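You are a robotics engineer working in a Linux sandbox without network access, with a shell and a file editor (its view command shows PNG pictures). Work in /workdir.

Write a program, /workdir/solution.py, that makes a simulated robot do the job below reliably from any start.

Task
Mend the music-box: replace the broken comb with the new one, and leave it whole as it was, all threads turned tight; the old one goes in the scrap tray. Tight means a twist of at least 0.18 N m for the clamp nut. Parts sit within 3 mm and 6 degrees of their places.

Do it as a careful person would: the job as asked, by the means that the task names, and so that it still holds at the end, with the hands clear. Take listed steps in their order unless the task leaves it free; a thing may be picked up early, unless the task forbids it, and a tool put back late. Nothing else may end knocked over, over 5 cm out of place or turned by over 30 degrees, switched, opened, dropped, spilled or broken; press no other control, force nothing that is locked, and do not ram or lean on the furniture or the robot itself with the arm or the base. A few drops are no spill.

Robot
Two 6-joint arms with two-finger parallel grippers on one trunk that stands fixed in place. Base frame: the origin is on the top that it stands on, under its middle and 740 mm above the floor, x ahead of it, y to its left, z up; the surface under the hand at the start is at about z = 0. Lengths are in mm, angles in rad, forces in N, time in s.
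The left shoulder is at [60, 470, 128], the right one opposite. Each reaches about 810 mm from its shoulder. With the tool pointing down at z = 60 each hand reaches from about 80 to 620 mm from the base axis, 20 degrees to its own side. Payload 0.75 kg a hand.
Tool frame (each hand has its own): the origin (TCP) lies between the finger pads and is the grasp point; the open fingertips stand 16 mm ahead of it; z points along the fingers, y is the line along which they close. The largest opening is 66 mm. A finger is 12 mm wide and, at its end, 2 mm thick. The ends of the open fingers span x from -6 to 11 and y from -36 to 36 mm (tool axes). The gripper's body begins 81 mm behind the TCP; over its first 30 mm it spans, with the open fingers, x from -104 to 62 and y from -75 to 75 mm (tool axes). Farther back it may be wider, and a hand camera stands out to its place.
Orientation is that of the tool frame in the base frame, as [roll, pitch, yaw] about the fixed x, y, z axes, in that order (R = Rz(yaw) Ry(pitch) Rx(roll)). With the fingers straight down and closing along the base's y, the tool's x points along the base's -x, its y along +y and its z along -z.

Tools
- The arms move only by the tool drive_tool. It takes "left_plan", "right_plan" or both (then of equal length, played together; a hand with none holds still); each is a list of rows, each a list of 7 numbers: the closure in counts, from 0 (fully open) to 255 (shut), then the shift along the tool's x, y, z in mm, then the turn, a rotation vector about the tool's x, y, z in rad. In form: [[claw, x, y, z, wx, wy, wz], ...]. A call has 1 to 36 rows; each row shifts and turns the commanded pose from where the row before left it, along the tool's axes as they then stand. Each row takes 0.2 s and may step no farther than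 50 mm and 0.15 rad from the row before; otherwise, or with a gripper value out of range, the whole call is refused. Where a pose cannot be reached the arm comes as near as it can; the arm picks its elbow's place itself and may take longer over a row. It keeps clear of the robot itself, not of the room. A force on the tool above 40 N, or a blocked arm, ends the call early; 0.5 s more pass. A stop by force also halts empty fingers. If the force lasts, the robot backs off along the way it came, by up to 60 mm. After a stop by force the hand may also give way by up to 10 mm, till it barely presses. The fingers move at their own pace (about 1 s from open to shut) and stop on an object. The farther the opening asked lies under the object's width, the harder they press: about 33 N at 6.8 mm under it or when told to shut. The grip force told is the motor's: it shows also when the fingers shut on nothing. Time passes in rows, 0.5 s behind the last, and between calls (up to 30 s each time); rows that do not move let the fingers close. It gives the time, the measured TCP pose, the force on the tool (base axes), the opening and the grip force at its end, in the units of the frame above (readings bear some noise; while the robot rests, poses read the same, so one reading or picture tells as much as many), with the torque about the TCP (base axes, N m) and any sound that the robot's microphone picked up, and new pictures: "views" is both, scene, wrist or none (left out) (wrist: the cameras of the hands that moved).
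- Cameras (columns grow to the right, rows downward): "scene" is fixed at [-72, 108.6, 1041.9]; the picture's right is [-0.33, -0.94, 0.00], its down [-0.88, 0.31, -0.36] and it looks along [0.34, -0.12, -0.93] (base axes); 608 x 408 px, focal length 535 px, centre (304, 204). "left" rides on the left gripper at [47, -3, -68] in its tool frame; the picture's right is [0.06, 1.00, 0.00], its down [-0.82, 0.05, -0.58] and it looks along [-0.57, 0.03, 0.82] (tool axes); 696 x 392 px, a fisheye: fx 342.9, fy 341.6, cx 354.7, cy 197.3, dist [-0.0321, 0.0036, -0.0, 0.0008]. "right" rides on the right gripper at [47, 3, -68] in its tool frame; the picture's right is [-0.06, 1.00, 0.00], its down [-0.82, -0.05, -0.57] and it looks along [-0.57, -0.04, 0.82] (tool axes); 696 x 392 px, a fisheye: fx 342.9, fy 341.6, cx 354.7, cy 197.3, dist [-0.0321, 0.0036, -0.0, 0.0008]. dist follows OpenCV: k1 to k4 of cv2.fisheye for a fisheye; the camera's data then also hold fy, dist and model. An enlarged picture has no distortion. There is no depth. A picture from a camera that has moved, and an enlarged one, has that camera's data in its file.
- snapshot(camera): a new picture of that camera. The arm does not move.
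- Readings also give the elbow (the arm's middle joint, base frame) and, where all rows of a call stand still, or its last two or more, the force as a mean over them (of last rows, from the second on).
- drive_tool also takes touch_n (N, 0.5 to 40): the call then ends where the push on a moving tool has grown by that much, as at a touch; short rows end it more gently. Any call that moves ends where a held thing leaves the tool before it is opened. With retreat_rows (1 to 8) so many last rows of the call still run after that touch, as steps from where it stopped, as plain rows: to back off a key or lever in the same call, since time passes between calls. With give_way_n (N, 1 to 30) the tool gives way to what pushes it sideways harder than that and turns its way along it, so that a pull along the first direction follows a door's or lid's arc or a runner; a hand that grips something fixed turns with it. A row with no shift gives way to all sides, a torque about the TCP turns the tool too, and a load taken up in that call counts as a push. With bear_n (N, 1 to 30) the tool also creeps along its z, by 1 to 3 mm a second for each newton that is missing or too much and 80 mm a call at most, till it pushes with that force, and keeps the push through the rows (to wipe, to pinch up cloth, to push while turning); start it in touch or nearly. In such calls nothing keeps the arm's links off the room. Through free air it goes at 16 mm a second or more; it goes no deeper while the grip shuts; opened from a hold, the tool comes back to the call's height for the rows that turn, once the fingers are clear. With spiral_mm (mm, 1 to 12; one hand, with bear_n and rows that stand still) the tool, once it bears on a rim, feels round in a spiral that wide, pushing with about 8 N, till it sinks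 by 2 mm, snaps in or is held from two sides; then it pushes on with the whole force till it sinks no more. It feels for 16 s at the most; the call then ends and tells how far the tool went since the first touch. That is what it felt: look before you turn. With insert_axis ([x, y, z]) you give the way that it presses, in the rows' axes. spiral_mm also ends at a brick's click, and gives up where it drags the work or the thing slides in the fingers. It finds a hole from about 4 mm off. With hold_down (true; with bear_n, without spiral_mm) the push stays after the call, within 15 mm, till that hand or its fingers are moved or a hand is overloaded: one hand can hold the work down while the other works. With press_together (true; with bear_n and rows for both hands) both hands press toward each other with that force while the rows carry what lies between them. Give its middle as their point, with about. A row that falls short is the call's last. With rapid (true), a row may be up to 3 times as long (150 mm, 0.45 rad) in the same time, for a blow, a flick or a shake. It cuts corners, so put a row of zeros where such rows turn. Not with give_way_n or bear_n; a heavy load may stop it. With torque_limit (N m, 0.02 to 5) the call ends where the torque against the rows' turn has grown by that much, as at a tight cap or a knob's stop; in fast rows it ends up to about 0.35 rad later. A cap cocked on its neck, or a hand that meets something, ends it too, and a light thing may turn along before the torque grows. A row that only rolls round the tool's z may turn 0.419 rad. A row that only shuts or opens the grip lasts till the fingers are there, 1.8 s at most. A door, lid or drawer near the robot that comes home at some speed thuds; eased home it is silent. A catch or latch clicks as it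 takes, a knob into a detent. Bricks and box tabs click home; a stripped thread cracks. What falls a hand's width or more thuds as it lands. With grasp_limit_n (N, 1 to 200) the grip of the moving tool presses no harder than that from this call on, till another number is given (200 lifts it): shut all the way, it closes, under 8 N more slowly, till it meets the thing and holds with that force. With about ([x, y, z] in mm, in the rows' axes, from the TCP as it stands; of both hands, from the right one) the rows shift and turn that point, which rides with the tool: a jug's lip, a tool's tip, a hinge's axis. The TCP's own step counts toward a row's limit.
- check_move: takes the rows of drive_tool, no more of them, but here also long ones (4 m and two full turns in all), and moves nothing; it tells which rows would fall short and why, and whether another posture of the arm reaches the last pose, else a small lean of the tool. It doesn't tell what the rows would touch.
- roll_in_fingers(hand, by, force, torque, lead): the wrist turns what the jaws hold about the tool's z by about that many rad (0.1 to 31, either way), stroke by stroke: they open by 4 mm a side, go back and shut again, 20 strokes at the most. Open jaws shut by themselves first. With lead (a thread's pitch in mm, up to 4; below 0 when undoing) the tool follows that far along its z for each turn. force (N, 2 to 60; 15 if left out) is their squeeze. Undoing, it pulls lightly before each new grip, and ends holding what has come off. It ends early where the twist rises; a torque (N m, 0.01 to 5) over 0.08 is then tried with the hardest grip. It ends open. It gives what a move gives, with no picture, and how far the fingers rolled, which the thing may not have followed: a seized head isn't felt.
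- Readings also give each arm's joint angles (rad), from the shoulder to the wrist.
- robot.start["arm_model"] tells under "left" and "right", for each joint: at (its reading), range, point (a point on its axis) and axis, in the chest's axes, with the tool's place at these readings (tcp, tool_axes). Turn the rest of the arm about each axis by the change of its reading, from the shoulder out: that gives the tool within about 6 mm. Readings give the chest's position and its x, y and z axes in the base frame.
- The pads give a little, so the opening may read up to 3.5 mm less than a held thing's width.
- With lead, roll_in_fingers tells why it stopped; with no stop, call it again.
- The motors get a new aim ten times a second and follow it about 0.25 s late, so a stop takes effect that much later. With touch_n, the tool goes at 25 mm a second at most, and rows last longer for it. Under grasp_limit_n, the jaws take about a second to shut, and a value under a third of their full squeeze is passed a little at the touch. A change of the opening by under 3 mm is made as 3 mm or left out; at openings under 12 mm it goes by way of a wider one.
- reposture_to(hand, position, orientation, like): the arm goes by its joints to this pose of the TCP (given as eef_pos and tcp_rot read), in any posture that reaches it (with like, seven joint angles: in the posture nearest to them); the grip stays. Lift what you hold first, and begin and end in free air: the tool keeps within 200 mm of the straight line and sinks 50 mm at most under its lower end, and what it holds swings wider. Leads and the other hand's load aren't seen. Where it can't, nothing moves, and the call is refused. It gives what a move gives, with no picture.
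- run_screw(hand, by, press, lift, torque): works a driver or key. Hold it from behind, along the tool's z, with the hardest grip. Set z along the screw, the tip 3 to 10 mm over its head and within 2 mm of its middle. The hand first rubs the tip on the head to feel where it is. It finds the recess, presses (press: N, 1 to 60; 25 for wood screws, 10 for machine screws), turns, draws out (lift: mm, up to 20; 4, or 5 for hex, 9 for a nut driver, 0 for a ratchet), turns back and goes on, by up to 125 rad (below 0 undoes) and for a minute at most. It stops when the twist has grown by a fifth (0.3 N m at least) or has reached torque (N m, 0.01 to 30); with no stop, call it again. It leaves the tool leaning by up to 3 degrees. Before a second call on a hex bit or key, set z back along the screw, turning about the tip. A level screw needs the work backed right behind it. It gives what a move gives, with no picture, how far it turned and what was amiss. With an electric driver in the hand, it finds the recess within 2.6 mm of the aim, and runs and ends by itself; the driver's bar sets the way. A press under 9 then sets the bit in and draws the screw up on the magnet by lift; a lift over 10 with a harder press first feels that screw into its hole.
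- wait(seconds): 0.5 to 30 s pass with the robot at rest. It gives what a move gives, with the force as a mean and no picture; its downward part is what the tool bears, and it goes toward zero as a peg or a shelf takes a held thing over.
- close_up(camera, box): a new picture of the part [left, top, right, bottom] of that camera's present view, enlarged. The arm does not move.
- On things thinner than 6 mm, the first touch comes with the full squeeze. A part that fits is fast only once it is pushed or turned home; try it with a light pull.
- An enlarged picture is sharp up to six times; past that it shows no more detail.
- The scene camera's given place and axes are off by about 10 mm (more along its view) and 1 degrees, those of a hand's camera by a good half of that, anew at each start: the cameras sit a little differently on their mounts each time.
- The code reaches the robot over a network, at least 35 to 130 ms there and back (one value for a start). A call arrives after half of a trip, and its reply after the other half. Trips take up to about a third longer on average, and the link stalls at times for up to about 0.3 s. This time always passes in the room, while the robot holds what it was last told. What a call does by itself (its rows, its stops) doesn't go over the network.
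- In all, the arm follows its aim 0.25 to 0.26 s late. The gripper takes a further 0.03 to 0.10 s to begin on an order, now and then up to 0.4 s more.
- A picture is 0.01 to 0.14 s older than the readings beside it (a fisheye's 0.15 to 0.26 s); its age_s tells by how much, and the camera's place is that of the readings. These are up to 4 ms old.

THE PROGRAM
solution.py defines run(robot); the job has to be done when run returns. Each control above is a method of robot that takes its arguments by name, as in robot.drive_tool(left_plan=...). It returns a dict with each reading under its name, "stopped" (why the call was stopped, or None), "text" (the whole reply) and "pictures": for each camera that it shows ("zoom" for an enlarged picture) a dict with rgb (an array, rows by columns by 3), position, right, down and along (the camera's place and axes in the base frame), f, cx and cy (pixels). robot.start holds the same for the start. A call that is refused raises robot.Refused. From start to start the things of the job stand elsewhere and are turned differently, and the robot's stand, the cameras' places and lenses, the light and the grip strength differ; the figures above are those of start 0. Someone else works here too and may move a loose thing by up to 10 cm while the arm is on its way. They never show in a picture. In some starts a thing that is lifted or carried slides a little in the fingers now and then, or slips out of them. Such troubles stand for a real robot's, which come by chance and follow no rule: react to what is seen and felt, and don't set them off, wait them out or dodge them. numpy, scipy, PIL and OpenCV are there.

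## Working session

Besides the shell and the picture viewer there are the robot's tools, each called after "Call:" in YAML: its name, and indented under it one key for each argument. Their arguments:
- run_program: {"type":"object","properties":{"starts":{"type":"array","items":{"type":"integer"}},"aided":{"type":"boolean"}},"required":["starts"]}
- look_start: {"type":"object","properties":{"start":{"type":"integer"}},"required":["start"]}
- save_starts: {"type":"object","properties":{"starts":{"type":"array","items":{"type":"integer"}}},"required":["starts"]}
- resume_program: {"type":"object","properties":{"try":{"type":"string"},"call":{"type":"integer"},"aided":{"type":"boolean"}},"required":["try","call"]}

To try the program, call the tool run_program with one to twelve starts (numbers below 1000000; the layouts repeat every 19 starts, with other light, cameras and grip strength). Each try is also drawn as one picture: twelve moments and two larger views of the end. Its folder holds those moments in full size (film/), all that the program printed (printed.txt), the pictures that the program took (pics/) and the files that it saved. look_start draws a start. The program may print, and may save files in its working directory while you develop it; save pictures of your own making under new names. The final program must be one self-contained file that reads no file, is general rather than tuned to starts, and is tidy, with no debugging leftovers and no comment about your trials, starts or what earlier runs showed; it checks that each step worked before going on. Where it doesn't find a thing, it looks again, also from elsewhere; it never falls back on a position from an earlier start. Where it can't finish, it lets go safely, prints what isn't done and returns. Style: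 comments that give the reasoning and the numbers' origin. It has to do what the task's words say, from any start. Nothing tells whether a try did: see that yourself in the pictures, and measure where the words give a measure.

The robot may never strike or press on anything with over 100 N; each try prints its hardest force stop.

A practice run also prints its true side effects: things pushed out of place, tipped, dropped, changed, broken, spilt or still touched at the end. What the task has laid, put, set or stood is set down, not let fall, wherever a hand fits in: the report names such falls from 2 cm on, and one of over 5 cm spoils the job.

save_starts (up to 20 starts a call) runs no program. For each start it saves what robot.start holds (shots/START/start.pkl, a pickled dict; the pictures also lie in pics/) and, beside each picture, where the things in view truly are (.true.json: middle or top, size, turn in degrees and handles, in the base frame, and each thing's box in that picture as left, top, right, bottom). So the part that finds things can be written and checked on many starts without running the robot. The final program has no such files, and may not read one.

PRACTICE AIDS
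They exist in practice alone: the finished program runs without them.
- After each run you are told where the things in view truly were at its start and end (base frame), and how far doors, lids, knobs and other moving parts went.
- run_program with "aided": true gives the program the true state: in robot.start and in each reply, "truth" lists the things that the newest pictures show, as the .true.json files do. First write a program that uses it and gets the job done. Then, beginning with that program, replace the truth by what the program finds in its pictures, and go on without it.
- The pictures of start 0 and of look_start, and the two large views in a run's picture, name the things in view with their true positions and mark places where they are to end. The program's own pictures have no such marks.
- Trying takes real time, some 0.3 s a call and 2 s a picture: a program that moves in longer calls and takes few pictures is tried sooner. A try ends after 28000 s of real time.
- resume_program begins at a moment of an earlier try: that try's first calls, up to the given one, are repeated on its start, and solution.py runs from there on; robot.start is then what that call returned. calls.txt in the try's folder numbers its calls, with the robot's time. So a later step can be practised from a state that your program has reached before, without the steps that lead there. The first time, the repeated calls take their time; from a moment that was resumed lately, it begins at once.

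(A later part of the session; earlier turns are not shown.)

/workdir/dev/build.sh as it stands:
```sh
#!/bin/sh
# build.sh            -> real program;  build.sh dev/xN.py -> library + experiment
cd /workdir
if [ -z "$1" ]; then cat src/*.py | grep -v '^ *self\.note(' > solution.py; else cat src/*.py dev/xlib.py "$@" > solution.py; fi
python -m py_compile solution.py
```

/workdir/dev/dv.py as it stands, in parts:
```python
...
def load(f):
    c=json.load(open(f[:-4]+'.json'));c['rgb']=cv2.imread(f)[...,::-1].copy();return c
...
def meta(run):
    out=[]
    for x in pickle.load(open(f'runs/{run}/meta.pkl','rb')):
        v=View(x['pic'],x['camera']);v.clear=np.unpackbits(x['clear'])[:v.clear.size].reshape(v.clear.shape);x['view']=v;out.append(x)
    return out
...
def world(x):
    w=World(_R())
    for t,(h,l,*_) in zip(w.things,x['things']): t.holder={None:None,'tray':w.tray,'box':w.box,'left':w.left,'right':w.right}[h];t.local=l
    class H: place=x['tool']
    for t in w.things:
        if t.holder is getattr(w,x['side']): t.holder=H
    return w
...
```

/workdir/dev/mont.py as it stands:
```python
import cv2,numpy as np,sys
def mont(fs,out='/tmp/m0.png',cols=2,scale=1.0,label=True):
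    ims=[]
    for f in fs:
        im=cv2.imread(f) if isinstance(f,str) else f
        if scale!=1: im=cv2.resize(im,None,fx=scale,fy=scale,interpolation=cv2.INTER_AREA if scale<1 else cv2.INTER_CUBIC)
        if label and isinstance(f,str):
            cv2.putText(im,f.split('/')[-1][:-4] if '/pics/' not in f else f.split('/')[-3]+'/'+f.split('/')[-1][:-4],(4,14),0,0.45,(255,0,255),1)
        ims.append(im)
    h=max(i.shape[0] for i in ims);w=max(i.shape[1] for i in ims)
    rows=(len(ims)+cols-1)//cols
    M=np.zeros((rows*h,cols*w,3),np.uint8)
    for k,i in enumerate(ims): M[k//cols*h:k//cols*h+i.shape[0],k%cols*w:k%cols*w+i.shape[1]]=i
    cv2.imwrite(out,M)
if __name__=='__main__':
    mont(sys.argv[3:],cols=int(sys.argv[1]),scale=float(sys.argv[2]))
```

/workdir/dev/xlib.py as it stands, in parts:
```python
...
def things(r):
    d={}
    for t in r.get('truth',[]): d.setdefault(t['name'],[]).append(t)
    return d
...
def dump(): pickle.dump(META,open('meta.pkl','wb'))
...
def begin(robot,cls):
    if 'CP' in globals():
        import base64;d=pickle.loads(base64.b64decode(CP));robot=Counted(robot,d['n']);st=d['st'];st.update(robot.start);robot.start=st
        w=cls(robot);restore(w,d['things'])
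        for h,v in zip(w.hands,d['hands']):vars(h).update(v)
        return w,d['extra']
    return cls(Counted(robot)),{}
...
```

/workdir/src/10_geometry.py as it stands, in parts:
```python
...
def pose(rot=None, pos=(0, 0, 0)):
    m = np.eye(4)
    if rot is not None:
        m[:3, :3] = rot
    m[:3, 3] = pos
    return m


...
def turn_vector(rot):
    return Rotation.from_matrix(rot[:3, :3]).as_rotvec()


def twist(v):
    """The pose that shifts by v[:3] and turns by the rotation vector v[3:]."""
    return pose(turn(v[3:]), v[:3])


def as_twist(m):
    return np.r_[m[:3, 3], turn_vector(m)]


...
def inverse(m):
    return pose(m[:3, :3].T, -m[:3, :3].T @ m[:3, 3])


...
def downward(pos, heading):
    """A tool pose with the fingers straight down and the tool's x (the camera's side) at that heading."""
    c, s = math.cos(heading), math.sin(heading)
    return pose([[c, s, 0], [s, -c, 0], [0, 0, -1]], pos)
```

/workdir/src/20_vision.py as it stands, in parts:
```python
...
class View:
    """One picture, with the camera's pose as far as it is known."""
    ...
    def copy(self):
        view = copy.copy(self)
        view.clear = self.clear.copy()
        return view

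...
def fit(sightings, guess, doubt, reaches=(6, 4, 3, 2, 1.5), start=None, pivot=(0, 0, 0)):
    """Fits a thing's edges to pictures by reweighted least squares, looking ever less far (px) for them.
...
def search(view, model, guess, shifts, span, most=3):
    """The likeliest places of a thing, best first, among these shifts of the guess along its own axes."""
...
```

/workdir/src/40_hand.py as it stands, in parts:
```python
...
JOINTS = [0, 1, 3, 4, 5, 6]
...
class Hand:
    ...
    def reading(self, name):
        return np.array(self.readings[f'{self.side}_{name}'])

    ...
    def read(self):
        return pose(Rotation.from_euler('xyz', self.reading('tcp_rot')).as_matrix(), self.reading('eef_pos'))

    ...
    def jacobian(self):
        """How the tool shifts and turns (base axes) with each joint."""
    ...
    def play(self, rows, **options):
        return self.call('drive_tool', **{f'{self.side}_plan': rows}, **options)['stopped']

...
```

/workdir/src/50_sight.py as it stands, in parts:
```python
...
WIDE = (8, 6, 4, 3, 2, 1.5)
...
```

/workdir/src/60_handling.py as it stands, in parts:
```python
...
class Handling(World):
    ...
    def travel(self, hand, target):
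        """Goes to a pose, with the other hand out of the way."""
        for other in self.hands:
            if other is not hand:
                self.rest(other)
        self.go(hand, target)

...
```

```bash
cd /workdir && cat > dev/x15.py <<'E'
def run(robot):
    w,X=begin(robot,Job);D=[]
    rng=np.random.default_rng(1)
    for h,tgt in ((w.left,downward([230,40,150],math.pi)),(w.right,downward([300,-300,120],math.pi))):
        w.travel(h,tgt)
        aim=h.read;cur=np.zeros(6)
        for k in range(50):
            new=rng.normal(size=6)*[3,3,3,.01,.01,.01]*(2.5 if k%5==0 else 1)
            d=inverse(twist(cur))@twist(new);cur=new
            h.play([[0,*map(float,as_twist(d))]]+[[0,0,0,0,0,0,0]]*3)
            D.append(dict(side=h.side,cmd=aim@twist(cur),read=h.read,F=h.reading('force'),T=h.reading('wrist_torque'),J=h.jacobian(),text=h.readings['text']))
    pickle.dump(D,open('k.pkl','wb'))
E
dev/build.sh dev/x15.py
```

```text
(no output)
```

Call:
run_program:
  starts: [1,13]

```text
start 1: the program ran to its end; ended at 158 s after 104 calls; force stops 0; side effects: none; picture: runs/028_start1/film.png
truly, at the start (base frame, mm): musical box middle [298.0, 88.0, 40.0], turned -119.0 degrees; new comb middle [210.0, -271.0, 5.0], turned -101.0 degrees; clamp bar middle [267.0, 105.0, 56.0], turned -119.0 degrees; clamp nut middle [287.0, 142.0, 67.0], turned -119.0 degrees; clamp nut middle [246.0, 69.0, 67.0], turned -119.0 degrees; broken comb middle [285.0, 95.0, 47.0], turned -119.0 degrees; scrap tray inside top [307.0, 392.0, 4.0], turned -76.0 degrees; scrap tray middle [307.0, 392.0, 13.0], turned -76.0 degrees; leaflet middle [583.0, 95.0, 133.0], turned -93.0 degrees
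truly, at the end (base frame, mm): musical box middle [298.0, 88.0, 40.0], turned -119.0 degrees; new comb middle [210.0, -271.0, 5.0], turned -101.0 degrees; clamp bar middle [267.0, 105.0, 56.0], turned -119.0 degrees; clamp nut middle [287.0, 142.0, 67.0], turned -119.0 degrees; clamp nut middle [246.0, 69.0, 67.0], turned -119.0 degrees; broken comb middle [285.0, 95.0, 47.0], turned -119.0 degrees; scrap tray inside top [307.0, 392.0, 4.0], turned -76.0 degrees; scrap tray middle [307.0, 392.0, 13.0], turned -76.0 degrees

start 13: the program ran to its end; ended at 147 s after 104 calls; force stops 0; side effects: none; picture: runs/028_start13/film.png
truly, at the start (base frame, mm): musical box middle [230.0, -31.0, 40.0], turned -130.0 degrees; new comb middle [440.0, -271.0, 5.0], turned -174.0 degrees; clamp bar middle [203.0, -8.0, 56.0], turned -130.0 degrees; clamp nut middle [230.0, 24.0, 67.0], turned -130.0 degrees; clamp nut middle [175.0, -40.0, 67.0], turned -130.0 degrees; broken comb middle [219.0, -22.0, 47.0], turned -130.0 degrees; scrap tray inside top [263.0, 297.0, 4.0], turned -121.0 degrees; scrap tray middle [263.0, 297.0, 13.0], turned -121.0 degrees; leaflet middle [618.0, 72.0, 133.0], turned -93.0 degrees
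truly, at the end (base frame, mm): musical box middle [230.0, -31.0, 40.0], turned -130.0 degrees; new comb middle [440.0, -271.0, 5.0], turned -174.0 degrees; clamp bar middle [203.0, -8.0, 56.0], turned -130.0 degrees; clamp nut middle [230.0, 24.0, 67.0], turned -130.0 degrees; clamp nut middle [175.0, -40.0, 67.0], turned -130.0 degrees; broken comb middle [219.0, -22.0, 47.0], turned -130.0 degrees; scrap tray inside top [263.0, 297.0, 4.0], turned -121.0 degrees; scrap tray middle [263.0, 297.0, 13.0], turned -121.0 degrees
```

```bash
cd /workdir
cat > /tmp/a.py <<'E'
exec(open('dev/dv.py').read())
for run in ('028_start1','028_start13'):
    D=pickle.load(open(f'runs/{run}/k.pkl','rb'))
    for side in('left','right'):
        d=[x for x in D if x['side']==side]
        E=np.array([np.r_[x['cmd'][:3,3]-x['read'][:3,3],turn_vector(x['cmd'][:3,:3]@x['read'][:3,:3].T)] for x in d])
        dq=np.array([np.linalg.solve(x['J'],e) for x,e in zip(d,E)])
        tau=np.array([x['J'].T@np.r_[x['F']/1000,x['T']] for x in d])
        print(run,side)
        for j in range(6):
            A=np.c_[dq[:,j],np.ones(len(d))];c,*_=np.linalg.lstsq(A,tau[:,j],rcond=None)
            print('  j',j,'K',round(c[0],1),'off',round(c[1],2),'res',round(np.std(tau[:,j]-A@c),3),'dq range mrad',(np.percentile(dq[:,j],[5,95])*1000).round(1),'tau',np.percentile(tau[:,j],[5,95]).round(2))
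        W=np.array([np.r_[x['F'],x['T']] for x in d])
        A=np.c_[E,np.ones(len(d))];c,*_=np.linalg.lstsq(A,W[:,:3],rcond=None);print('  dF/dx',c[:3].round(2).tolist(),'res',(W[:,:3]-A@c).std(0))
print(D[-1]['text'])
E
python /tmp/a.py
```

```text
028_start1 left
  j 0 K -14.9 off 0.1 res 0.202 dq range mrad [-3.9  5.4] tau [-0.19  0.41]
  j 1 K 34.8 off 0.26 res 1.009 dq range mrad [-10.3  21.4] tau [-1.1   2.01]
  j 2 K -322.5 off -0.77 res 1.828 dq range mrad [-14.1  11.6] tau [-4.3   4.16]
  j 3 K -12.1 off 0.11 res 0.097 dq range mrad [-0.4  7.9] tau [-0.08  0.21]
  j 4 K 159.0 off -0.9 res 1.775 dq range mrad [-5.9 11.2] tau [-3.07  2.54]
  j 5 K -2.2 off 0.01 res 0.026 dq range mrad [-5.7  8.6] tau [-0.05  0.04]
  dF/dx [[-0.58, 1.23, -0.54], [2.29, -5.94, 2.25], [0.15, -0.26, -0.59]] res [1.36 3.28 1.65]
028_start1 right
  j 0 K -29.7 off -0.09 res 0.192 dq range mrad [-8.5  3.7] tau [-0.37  0.29]
  j 1 K -6.5 off 0.2 res 0.59 dq range mrad [-22.2   0.5] tau [-0.75  1.04]
  j 2 K -306.1 off -3.7 res 1.348 dq range mrad [-21.7  -2.1] tau [-3.35  3.21]
  j 3 K -20.4 off 0.01 res 0.144 dq range mrad [-4.2  5.7] tau [-0.31  0.23]
  j 4 K 40.9 off -0.38 res 1.348 dq range mrad [ 2.1 17.1] tau [-2.05  1.81]
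  j 5 K -1.4 off -0.0 res 0.042 dq range mrad [-10.1   6.6] tau [-0.07  0.06]
  dF/dx [[-1.99, -1.22, -0.46], [-1.66, -1.57, -0.33], [-0.16, -0.2, -0.96]] res [2.48 1.97 1.26]
028_start13 left
  j 0 K -30.1 off 0.02 res 0.243 dq range mrad [-5.5  3.8] tau [-0.46  0.42]
  j 1 K 29.5 off 0.71 res 0.932 dq range mrad [-21.1   8.9] tau [-0.92  1.81]
  j 2 K -336.5 off -8.56 res 2.066 dq range mrad [-36.3 -12.6] tau [-4.64  4.37]
  j 3 K -18.9 off 0.06 res 0.149 dq range mrad [-2.4  8.7] tau [-0.23  0.29]
  j 4 K 196.7 off -3.13 res 1.976 dq range mrad [ 7.8 21.4] tau [-3.32  2.63]
  j 5 K -3.1 off -0.02 res 0.023 dq range mrad [-11.7   1.3] tau [-0.04  0.05]
  dF/dx [[-0.66, 1.31, -0.39], [1.83, -4.91, 1.64], [0.11, -0.39, -0.55]] res [1.59 4.19 1.93]
028_start13 right
  j 0 K -11.8 off -0.13 res 0.155 dq range mrad [-14.2  -0.7] tau [-0.32  0.26]
  j 1 K -17.0 off 0.13 res 0.572 dq range mrad [-23.2  -2.7] tau [-0.7   1.45]
  j 2 K -304.4 off -1.95 res 1.097 dq range mrad [-15.6   1.9] tau [-3.12  2.91]
  j 3 K -9.6 off 0.02 res 0.119 dq range mrad [-2.7  8.6] tau [-0.22  0.19]
  j 4 K 40.6 off -0.32 res 1.174 dq range mrad [-1.7 13.5] tau [-1.87  1.57]
  j 5 K -1.1 off -0.0 res 0.036 dq range mrad [-11.9   4. ] tau [-0.06  0.05]
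  dF/dx [[-2.3, -1.57, -0.55], [-1.83, -1.41, -0.24], [0.34, 0.22, -1.44]] res [1.81 1.42 1.14]
time: 146.8
left_eef_pos: [358.5, 469.8, 247.4]
left_tcp_rot: [-3.126, -0.01, -3.135]
left_force: [0.0, -0.1, 0.5]
left_mean force: [-0.63, 0.15, 0.04]
left_wrist_torque: [0.0, -0.02, 0.02]
left_finger_gap: 66.0
left_grasp_force: 0.0
left_joint angles: [-0.01, -0.192, 0.0, 1.719, 0.016, 1.627, -0.002]
left_elbow: [61.1, 470.2, 434.2]
right_eef_pos: [303.6, -300.9, 121.9]
right_tcp_rot: [-3.122, -0.002, -3.117]
right_force: [-3.9, -2.6, 1.4]
right_mean force: [-4.35, -2.71, 0.78]
right_wrist_torque: [-0.11, 0.28, -0.05]
right_finger_gap: 66.0
right_grasp_force: 0.1
right_joint angles: [0.616, -0.129, 0.0, 2.08, -0.014, 1.203, 0.597]
right_elbow: [77.0, -457.9, 433.0]
right joints allow a turn about the tool's z of: [2.443, -3.665]
chest position: [0.1, 0.1, 128.2]
chest axes: [[1.0, 0.0, 0.0], [0.0, 1.0, 0.0], [0.0, 0.0, 1.0]]
```

```bash
cd /workdir && cat > /tmp/a.py <<'E'
exec(open('dev/dv.py').read())
import re
for run in ('028_start1','028_start13'):
    D=pickle.load(open(f'runs/{run}/k.pkl','rb'))
    for side in('left','right'):
        d=[x for x in D if x['side']==side]
        E=np.array([np.r_[x['cmd'][:3,3]-x['read'][:3,3],turn_vector(x['cmd'][:3,:3]@x['read'][:3,:3].T)] for x in d])
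        dq=np.array([np.linalg.solve(x['J'],e) for x,e in zip(d,E)])
        W=np.array([np.r_[eval(re.search(side+r'_mean force: (.*)',x['text'])[1]),x['T']] for x in d])
        A=np.c_[dq,np.ones(len(d))];c,*_=np.linalg.lstsq(A,W,rcond=None)
        print(run,side,'res',(W-A@c).std(0),'dq sd',dq.std(0)*1000)
        J=d[0]['J'].copy();J[:3]/=1000
        if side=='left' or run.endswith('t1'):
            print((c[:6]).round(1));print(' Jv.F',(c[:6,:3]@J[:3]).round(0).tolist());print(' Jw.T',(c[:6,3:]@J[3:]).round(0).tolist())
E
python /tmp/a.py
```

```text
028_start1 left res [1.3  3.15 1.42 0.18 0.1  0.03] dq sd [ 2.87 10.15  8.05  2.63  5.6   4.18]
[[-124.3  501.3 -194.1  -20.3  -10.9    0.3]
 [-239.3  609.3   70.5    1.8   -0.4   -0.5]
 [ 356.8 -895.1  548.3   24.4    8.5   -1.2]
 [  39.9  -33.8    7.     9.3  -17.2   -3.1]
 [ 297.7 -746.2  285.1   -5.6   -3.5   -1.5]
 [  70.1 -167.6   78.4   11.9    0.6   -3.2]]
 Jv.F [[-31.0, 82.0, 180.0, -14.0, 100.0, 0.0], [-1.0, -40.0, 139.0, -0.0, 131.0, 0.0], [-1.0, -238.0, -392.0, -0.0, -187.0, -0.0], [-11.0, -3.0, -13.0, -5.0, -9.0, -0.0], [-1.0, -120.0, -277.0, -0.0, -158.0, -0.0], [-2.0, -33.0, -67.0, -1.0, -36.0, -0.0]]
 Jw.T [[-0.0, -23.0, -23.0, -3.0, -23.0, 0.0], [1.0, 1.0, 1.0, -1.0, 1.0, -0.0], [1.0, 26.0, 26.0, -1.0, 26.0, -1.0], [3.0, 2.0, 2.0, -20.0, 2.0, -2.0], [2.0, -6.0, -6.0, -1.0, -6.0, -1.0], [3.0, 11.0, 11.0, -4.0, 11.0, -3.0]]
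028_start1 right res [2.49 1.9  1.24 0.12 0.15 0.04] dq sd [3.67 8.06 6.67 3.17 4.71 4.89]
[[ -24.4 -119.6  163.5   -5.8   25.3   -3.9]
 [-406.5 -281.5  217.2   -1.8    1.6   -0.2]
 [ 381.7  282.4  400.1   -3.9    5.1    0.8]
 [ -74.4  -43.2  -50.8  -10.7  -19.3    8.1]
 [  47.7   40.3   82.1   14.2  -17.6   -0.3]
 [ -49.6  -20.8 -154.1    3.5  -21.1    6.1]]
 Jv.F [[-25.0, -49.0, -19.0, -16.0, 17.0, -0.0], [-1.0, -64.0, 91.0, -2.0, 98.0, -0.0], [6.0, -121.0, -258.0, 6.0, -95.0, 0.0], [2.0, 15.0, 41.0, 1.0, 17.0, -0.0], [2.0, -25.0, -42.0, 2.0, -13.0, 0.0], [3.0, 46.0, 60.0, 1.0, 11.0, -0.0]]
 Jw.T [[-4.0, 24.0, 24.0, 10.0, 24.0, 4.0], [-0.0, 2.0, 2.0, -1.0, 2.0, 0.0], [1.0, 6.0, 6.0, -1.0, 6.0, -1.0], [8.0, -10.0, -10.0, -21.0, -10.0, -8.0], [-0.0, -22.0, -22.0, 2.0, -22.0, 0.0], [6.0, -20.0, -20.0, -10.0, -20.0, -6.0]]
028_start13 left res [1.44 3.7  1.7  0.18 0.11 0.02] dq sd [ 3.06 10.53  7.55  3.35  4.21  4.12]
[[ 160.6 -132.3   52.8    3.1   -7.    -1.6]
 [-269.1  687.5   15.9   -8.7   -3.3   -0.1]
 [ 246.1 -633.8  365.3   -1.4   -4.9   -0.1]
 [  19.8   -6.6   30.7   10.8  -23.8   -2.8]
 [ 167.9 -476.3   90.1  -25.9  -15.5    0.6]
 [-103.1  263.6 -119.3  -12.5   -5.9   -3. ]]
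 Jv.F [[-47.0, -20.0, -58.0, -20.0, -36.0, -0.0], [0.0, -26.0, 167.0, -0.0, 148.0, 0.0], [1.0, -151.0, -266.0, 1.0, -135.0, -0.0], [-7.0, -14.0, -12.0, -3.0, -3.0, -0.0], [8.0, -29.0, -144.0, 4.0, -101.0, -0.0], [0.0, 48.0, 101.0, -0.0, 56.0, 0.0]]
 Jw.T [[2.0, 0.0, 0.0, -8.0, 0.0, -1.0], [0.0, -9.0, -9.0, 0.0, -9.0, -0.0], [0.0, -3.0, -3.0, -4.0, -3.0, -0.0], [3.0, 1.0, 1.0, -26.0, 1.0, -2.0], [-1.0, -30.0, -30.0, -5.0, -30.0, 1.0], [3.0, -14.0, -14.0, -1.0, -14.0, -3.0]]
028_start13 right res [1.7  1.32 1.12 0.12 0.14 0.03] dq sd [4.07 7.57 6.   3.02 4.63 5.08]
```

```bash
cd /workdir && cat > /tmp/a.py <<'E'
exec(open('dev/dv.py').read())
import re
D=pickle.load(open(f'runs/028_start13/k.pkl','rb'));side='left'
d=[x for x in D if x['side']==side]
E=np.array([np.r_[x['cmd'][:3,3]-x['read'][:3,3],turn_vector(x['cmd'][:3,:3]@x['read'][:3,:3].T)] for x in d])
dq=np.array([np.linalg.solve(x['J'],e) for x,e in zip(d,E)])
q=np.array([eval(re.search(side+r'_joint angles: (.*)',x['text'])[1]) for x in d])[:,JOINTS]
W=np.array([np.r_[eval(re.search(side+r'_mean force: (.*)',x['text'])[1]),x['T']] for x in d])
J=d[0]['J'].copy();J[:3]/=1000
for k in range(1,30): print((dq[k]*1000).round().astype(int),'moved',((q[k]-q[k-1])*1000).round().astype(int),'tau',(J[:3,:3].T@W[k,:3]).round(1),(J[3:,3:].T@W[k,3:]).round(2))
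E
python /tmp/a.py
```

```text
[-5 -7 -9  3  6 -7] moved [  0   0  12 -10 -34   5] tau [-0.1 -1.1 -1.9] [0.14 0.27 0.02]
[ -5  -1 -25   5  15  -2] moved [ 0  0 -2  0  0  3] tau [0.1 0.7 1.6] [ 0.11  0.08 -0.  ]
[ -6   4 -29   9  15  -8] moved [ -4   5  -8   5  14 -12] tau [0.3 1.5 4.4] [-0.11 -0.29  0.  ]
[ -1   4 -26  -2  12   1] moved [ -7  25 -40   0  18  -2] tau [0.2 1.6 4.6] [ 0.04 -0.3  -0.01]
[ -5 -19 -19   3   9  -6] moved [ 40 -37  76  26 -70  23] tau [ 0.4 -0.4 -4.5] [-0.1   0.28 -0.03]
[ -1   6 -32   2  16  -6] moved [-22  12 -34 -42  38  11] tau [-0.   1.4  4.3] [ 0.15 -0.33 -0.01]
[ -4   2 -29  10  23 -13] moved [0 0 0 4 0 0] tau [ 0.2 -1.1 -2.4] [-0.15  0.06  0.04]
[ -4 -12 -19   5  15 -11] moved [-4  0 17  7  6 -4] tau [ 0.1 -0.3 -3.2] [-0.11 -0.16  0.02]
[  1  -2 -29   0  16  -9] moved [  9   0   0  -9 -16  10] tau [-0.1 -0.3 -1.1] [ 0.1   0.27 -0.  ]
[ -6   3 -28   6  14  -8] moved [ -4   0 -42   0  70  -3] tau [0.2 1.6 4.1] [-0.02 -0.28 -0.01]
[ -5 -15 -12  10   8 -15] moved [ -7   0  21  12 -37 -10] tau [ 0. -1. -4.] [-0.13  0.29  0.01]
[ -2 -18 -19  -1  11  -3] moved [ -5   0  30   0 -37   0] tau [ 0.1 -0.4 -4.4] [0.12 0.3  0.01]
[  0  -6 -30   1  13  -4] moved [ 11  -1   1 -17   0  12] tau [-0.2  1.2  0.8] [ 0.09  0.05 -0.03]
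[ -4 -15 -30   7  25  -8] moved [  0   0  -1  14   7 -19] tau [ 0.3  1.5 -1.1] [-0.11 -0.27  0.01]
[ -2  -9 -31   3  19   2] moved [-4  0 -2 22 20 50] tau [0.1 1.8 1.3] [-0.14 -0.23  0.01]
[ -3 -11 -31   2  14 -10] moved [  0   0 -11 -28  -6 -52] tau [0.  1.5 1.2] [0.1  0.27 0.06]
[ -3 -13 -24   1  16  -2] moved [  0  -2  25   0 -31  16] tau [ 0.  -0.5 -3.8] [ 0.11  0.27 -0.  ]
[  4 -12 -30   2  17  -8] moved [  5   0 -14   4  23  -9] tau [-0.2  2.7  2.5] [-0.13 -0.29  0.  ]
[ -1 -10 -27  -5  15  -4] moved [-3  0 -7  0 -2 -9] tau [ 0.1  0.7 -0.4] [0.13 0.29 0.02]
[ -1   7 -32   8  17   0] moved [   0   16 -100   61   85   26] tau [-0.1  1.6  4.5] [-0.15 -0.27 -0.02]
[  3 -17 -21  -2  16  -5] moved [-14  -2  83 -61 -69 -35] tau [ 0.  -0.7 -4.3] [0.12 0.32 0.01]
[  4 -14 -21  -1  11   4] moved [ 5  0  1  0  3 14] tau [-0.2  1.1 -0.7] [ 0.07 -0.34 -0.  ]
[  3 -17 -25   6  12  -5] moved [  2   0   0   2 -14   0] tau [-0.3  0.8 -1.3] [-0.1   0.3   0.01]
[  3 -17 -19   4  15  -2] moved [ 2 -2  5  3 -3  9] tau [-0.1 -0.3 -4.3] [-0.12  0.28 -0.06]
[  2   1 -33  -1  18  -7] moved [ 20   0 -40 -17  54 -24] tau [-0.2  2.   3.6] [ 0.09 -0.28  0.02]
[  1 -14 -13   4   8   0] moved [-31   0   7  20 -19   0] tau [-0.1 -1.3 -3.8] [-0.14  0.23  0.01]
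[ -2 -13 -16   4   8  -8] moved [  0   0  33  13 -30  -2] tau [ 0.2 -1.  -3.9] [-0.1   0.28  0.01]
[  2 -11 -26   0  16  -3] moved [  5   0   0 -18  -2   9] tau [-0.3  0.8 -0.7] [ 0.12 -0.02 -0.  ]
[ -5  -8 -31   1  16 -12] moved [ -1   0  -5   0  23 -13] tau [0.1 2.3 2.8] [ 0.05 -0.27  0.04]
```

```bash
cd /workdir && cat > /tmp/a.py <<'E'
exec(open('dev/dv.py').read())
for run in ('026_start8','027_start0','027_start3','027_start4','027_start6','027_start13','027_start15','027_start17'):
    M=meta(run);kin=None
    for i,x in enumerate(M):
        if 'things' not in x or x['things'][3][0]!='box': continue
        k=[k for k,_,_ in x['fits'] if k>=5 and x['things'][k][0]==x['side']]
        if not k: kin=None;continue
        k=k[0];w=world(x);nut=w.things[k];v=View(x['pic'],x['camera'])
        if kin is None:
            kin=pose(inverse(nut.grips[0])[:3,:3],[0,0,x['tool'][2,3]-26.2]);first=True
        f=fit([(v,nut.edges)],x['tool']@kin,[2,1.5,.05,.002,.002,.01],WIDE)
        g=fit([(v,nut.edges)],x['tool']@kin,[2,1.5,2.5,.002,.002,.01],WIDE)
        b=[p for j,p,_ in x['fits'] if j==0]
        m=lambda f:(inverse(b[0]@nut.seat)@f.place)[:3,3].round(1) if b else ''
        if first or b and m(f)[2]<9: print(run[4:],i,'FIRST' if first else '     ',k,(inverse(x['tool'])@f.place)[:3,3].round(1),f'{f.score:.2f}',m(f),'| free',(inverse(x['tool'])@g.place)[:3,3].round(1),f'{g.score:.2f}',m(g))
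        first=False
    del M
E
python /tmp/a.py
```

```text
start8 83 FIRST 6 [-0.4 -0.2 20.3] 0.64  | free [ 0.1  0.1 19.6] 0.63 
start8 88       6 [-0.3 -0.1 20.3] 0.62 [ 1.  -1.4  7.4] | free [ 0.5 -0.  18.9] 0.59 [ 1.  -2.   8.9]
start8 97 FIRST 5 [ 0.7  0.  20.3] 0.54  | free [ 0.1 -0.  21.3] 0.69 
start8 104       5 [ 0.8  0.1 20.3] 0.57 [-0.1 -0.4  6.5] | free [ 0.2  0.  21.2] 0.59 [-0.1  0.2  5.6]
start0 74 FIRST 6 [-0.8  0.1 20.5] 0.72  | free [-0.2 -0.1 19.7] 0.72 
start0 79       6 [-1.5 -0.  20.5] 0.62 [0.1 1.3 5.1] | free [-1.1 -0.  19.8] 0.65 [0.1 0.8 5.8]
start0 87 FIRST 5 [-0.6  0.1 21. ] 0.72  | free [-0.8  0.1 21.4] 0.75 
start0 92       5 [-1.1  0.  21. ] 0.54 [-0.1  0.3  6. ] | free [-0.7  0.  20.4] 0.53 [-0.1 -0.1  6.6]
start3 92 FIRST 6 [ 0.7 -0.  20.6] 0.62  | free [ 0.4 -0.  21.1] 0.74 
start3 99       6 [ 1.1 -0.1 20.6] 0.54 [0.3 0.4 6.1] | free [ 0.3 -0.1 22. ] 0.56 [0.3 1.2 4.8]
start3 107 FIRST 5 [-0.1 -0.  20.3] 0.65  | free [-0.1 -0.  20.2] 0.66 
start3 112       5 [-0.4 -0.1 20.3] 0.50 [ 0.4 -0.9  6.6] | free [ 0.1 -0.1 19.5] 0.47 [ 0.4 -1.4  7.4]
start4 69 FIRST 6 [-0.1 -0.1 20.9] 0.63  | free [-0.1 -0.1 20.9] 0.62 
start4 75       6 [-0.  -0.1 20.9] 0.57 [0.2 0.2 5.7] | free [-0.7 -0.1 21.8] 0.57 [0.3 0.9 4.8]
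start4 82 FIRST 5 [-0.2 -0.  21.5] 0.71  | free [-0.3 -0.1 21.7] 0.71 
start4 88       5 [ 0.1 -0.1 21.5] 0.48 [-0. -1.  6.] | free [ 0.7  0.  20.3] 0.50 [-0.2 -1.6  7.1]
start6 80 FIRST 6 [ 0.6  0.1 20.6] 0.63  | free [ 0.2 -0.1 21.3] 0.68 
start6 85       6 [ 0.6 -0.  20.6] 0.51 [ 0.4 -0.9  6.5] | free [-0.1 -0.2 21.5] 0.51 [ 0.6 -0.2  5.6]
start6 92 FIRST 5 [-1.3 -0.1 20.7] 0.66  | free [-0.6  0.  19.7] 0.60 
start6 98       5 [-1.2  0.  20.7] 0.54 [ 0.4 -3.2  8.3] | free [-0.4  0.1 19.2] 0.47 [ 0.4 -3.9  9.9]
start13 83 FIRST 6 [-1.3 -0.2 21. ] 0.60  | free [-0.3 -0.1 19.5] 0.74 
start13 90       6 [-1.8 -0.3 21.1] 0.59 [0.9 2.5 5. ] | free [-1.8 -0.3 21. ] 0.60 [0.9 2.4 5.1]
start13 97 FIRST 5 [-0.7 -0.1 21.5] 0.42  | free [-1.3 -0.1 22.5] 0.51 
start13 102       5 [-1.8 -0.1 21.5] 0.35 [ 0.1 -1.9  8.8] | free [-1.7 -0.1 21.3] 0.34 [ 0.1 -2.   9. ]
start13 103       5 [-1.6 -0.1 21.5] 0.40 [ 0.6 -1.   7.9] | free [-1.8 -0.1 21.9] 0.44 [ 0.6 -0.8  7.4]
start13 108       5 [-1.5 -0.1 21.5] 0.40 [ 0.4 -1.4  8.1] | free [-1.8 -0.1 21.9] 0.34 [ 0.4 -1.1  7.6]
start13 115       5 [-0.6 -0.2 21.5] 0.51 [ 0.9 -0.9  7.9] | free [-1.  -0.2 22.2] 0.54 [ 1.  -0.5  7.2]
start13 120 FIRST 5 [-0.1 -0.3 -5.7] 0.05  | free [ 0.1 -0.4 -6.1] 0.09 
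start15 89 FIRST 6 [ 0.1 -0.  20.4] 0.68  | free [ 0.1 -0.  20.4] 0.69 
start15 95       6 [-0.3 -0.2 20.4] 0.56 [ 0.5 -0.8  6.2] | free [ 0.1 -0.1 19.9] 0.57 [ 0.4 -1.2  6.7]
start15 103 FIRST 5 [-2.3  0.2 21.9] 0.63  | free [-1.5  0.1 20.7] 0.57 
start15 108       5 [-2.2  0.2 21.9] 0.53 [0.9 0.6 8.4] | free [-1.3  0.1 20.5] 0.44 [ 1.  -0.3  9.9]
start15 109       5 [-2.3  0.2 21.9] 0.57 [ 1.5 -0.2  8. ] | free [-1.5  0.1 20.7] 0.53 [ 1.5 -1.   9.3]
start15 112       5 [-2.4  0.1 21.9] 0.54 [0.5 0.2 6.3] | free [-1.9  0.1 21.2] 0.45 [ 0.5 -0.2  7. ]
start17 91 FIRST 6 [ 0.2 -0.  19.7] 0.80  | free [ 0.6 -0.1 19.3] 0.80 
start17 98       6 [ 0.1 -0.1 19.7] 0.63 [ 0.1 -0.7  7. ] | free [ 0.6 -0.1 19. ] 0.65 [ 0.1 -1.1  7.8]
start17 99       6 [ 0.4 -0.2 19.7] 0.53 [0.4 0.8 4.6] | free [ 0.9  0.  18.8] 0.62 [0.2 0.3 5.5]
start17 106 FIRST 5 [ 1.1  0.  18.4] 0.69  | free [ 0.8 -0.  18.7] 0.65 
start17 114       5 [ 1.3  0.3 18.4] 0.35 [-1.1 -0.2  7. ] | free [ 1.4  0.3 18.3] 0.35 [-1.1 -0.3  7.1]
start17 115       5 [ 1.5  0.3 18.4] 0.54 [-0.2  0.3  6. ] | free [ 1.8  0.2 18. ] 0.52 [-0.2 -0.   6.4]
```

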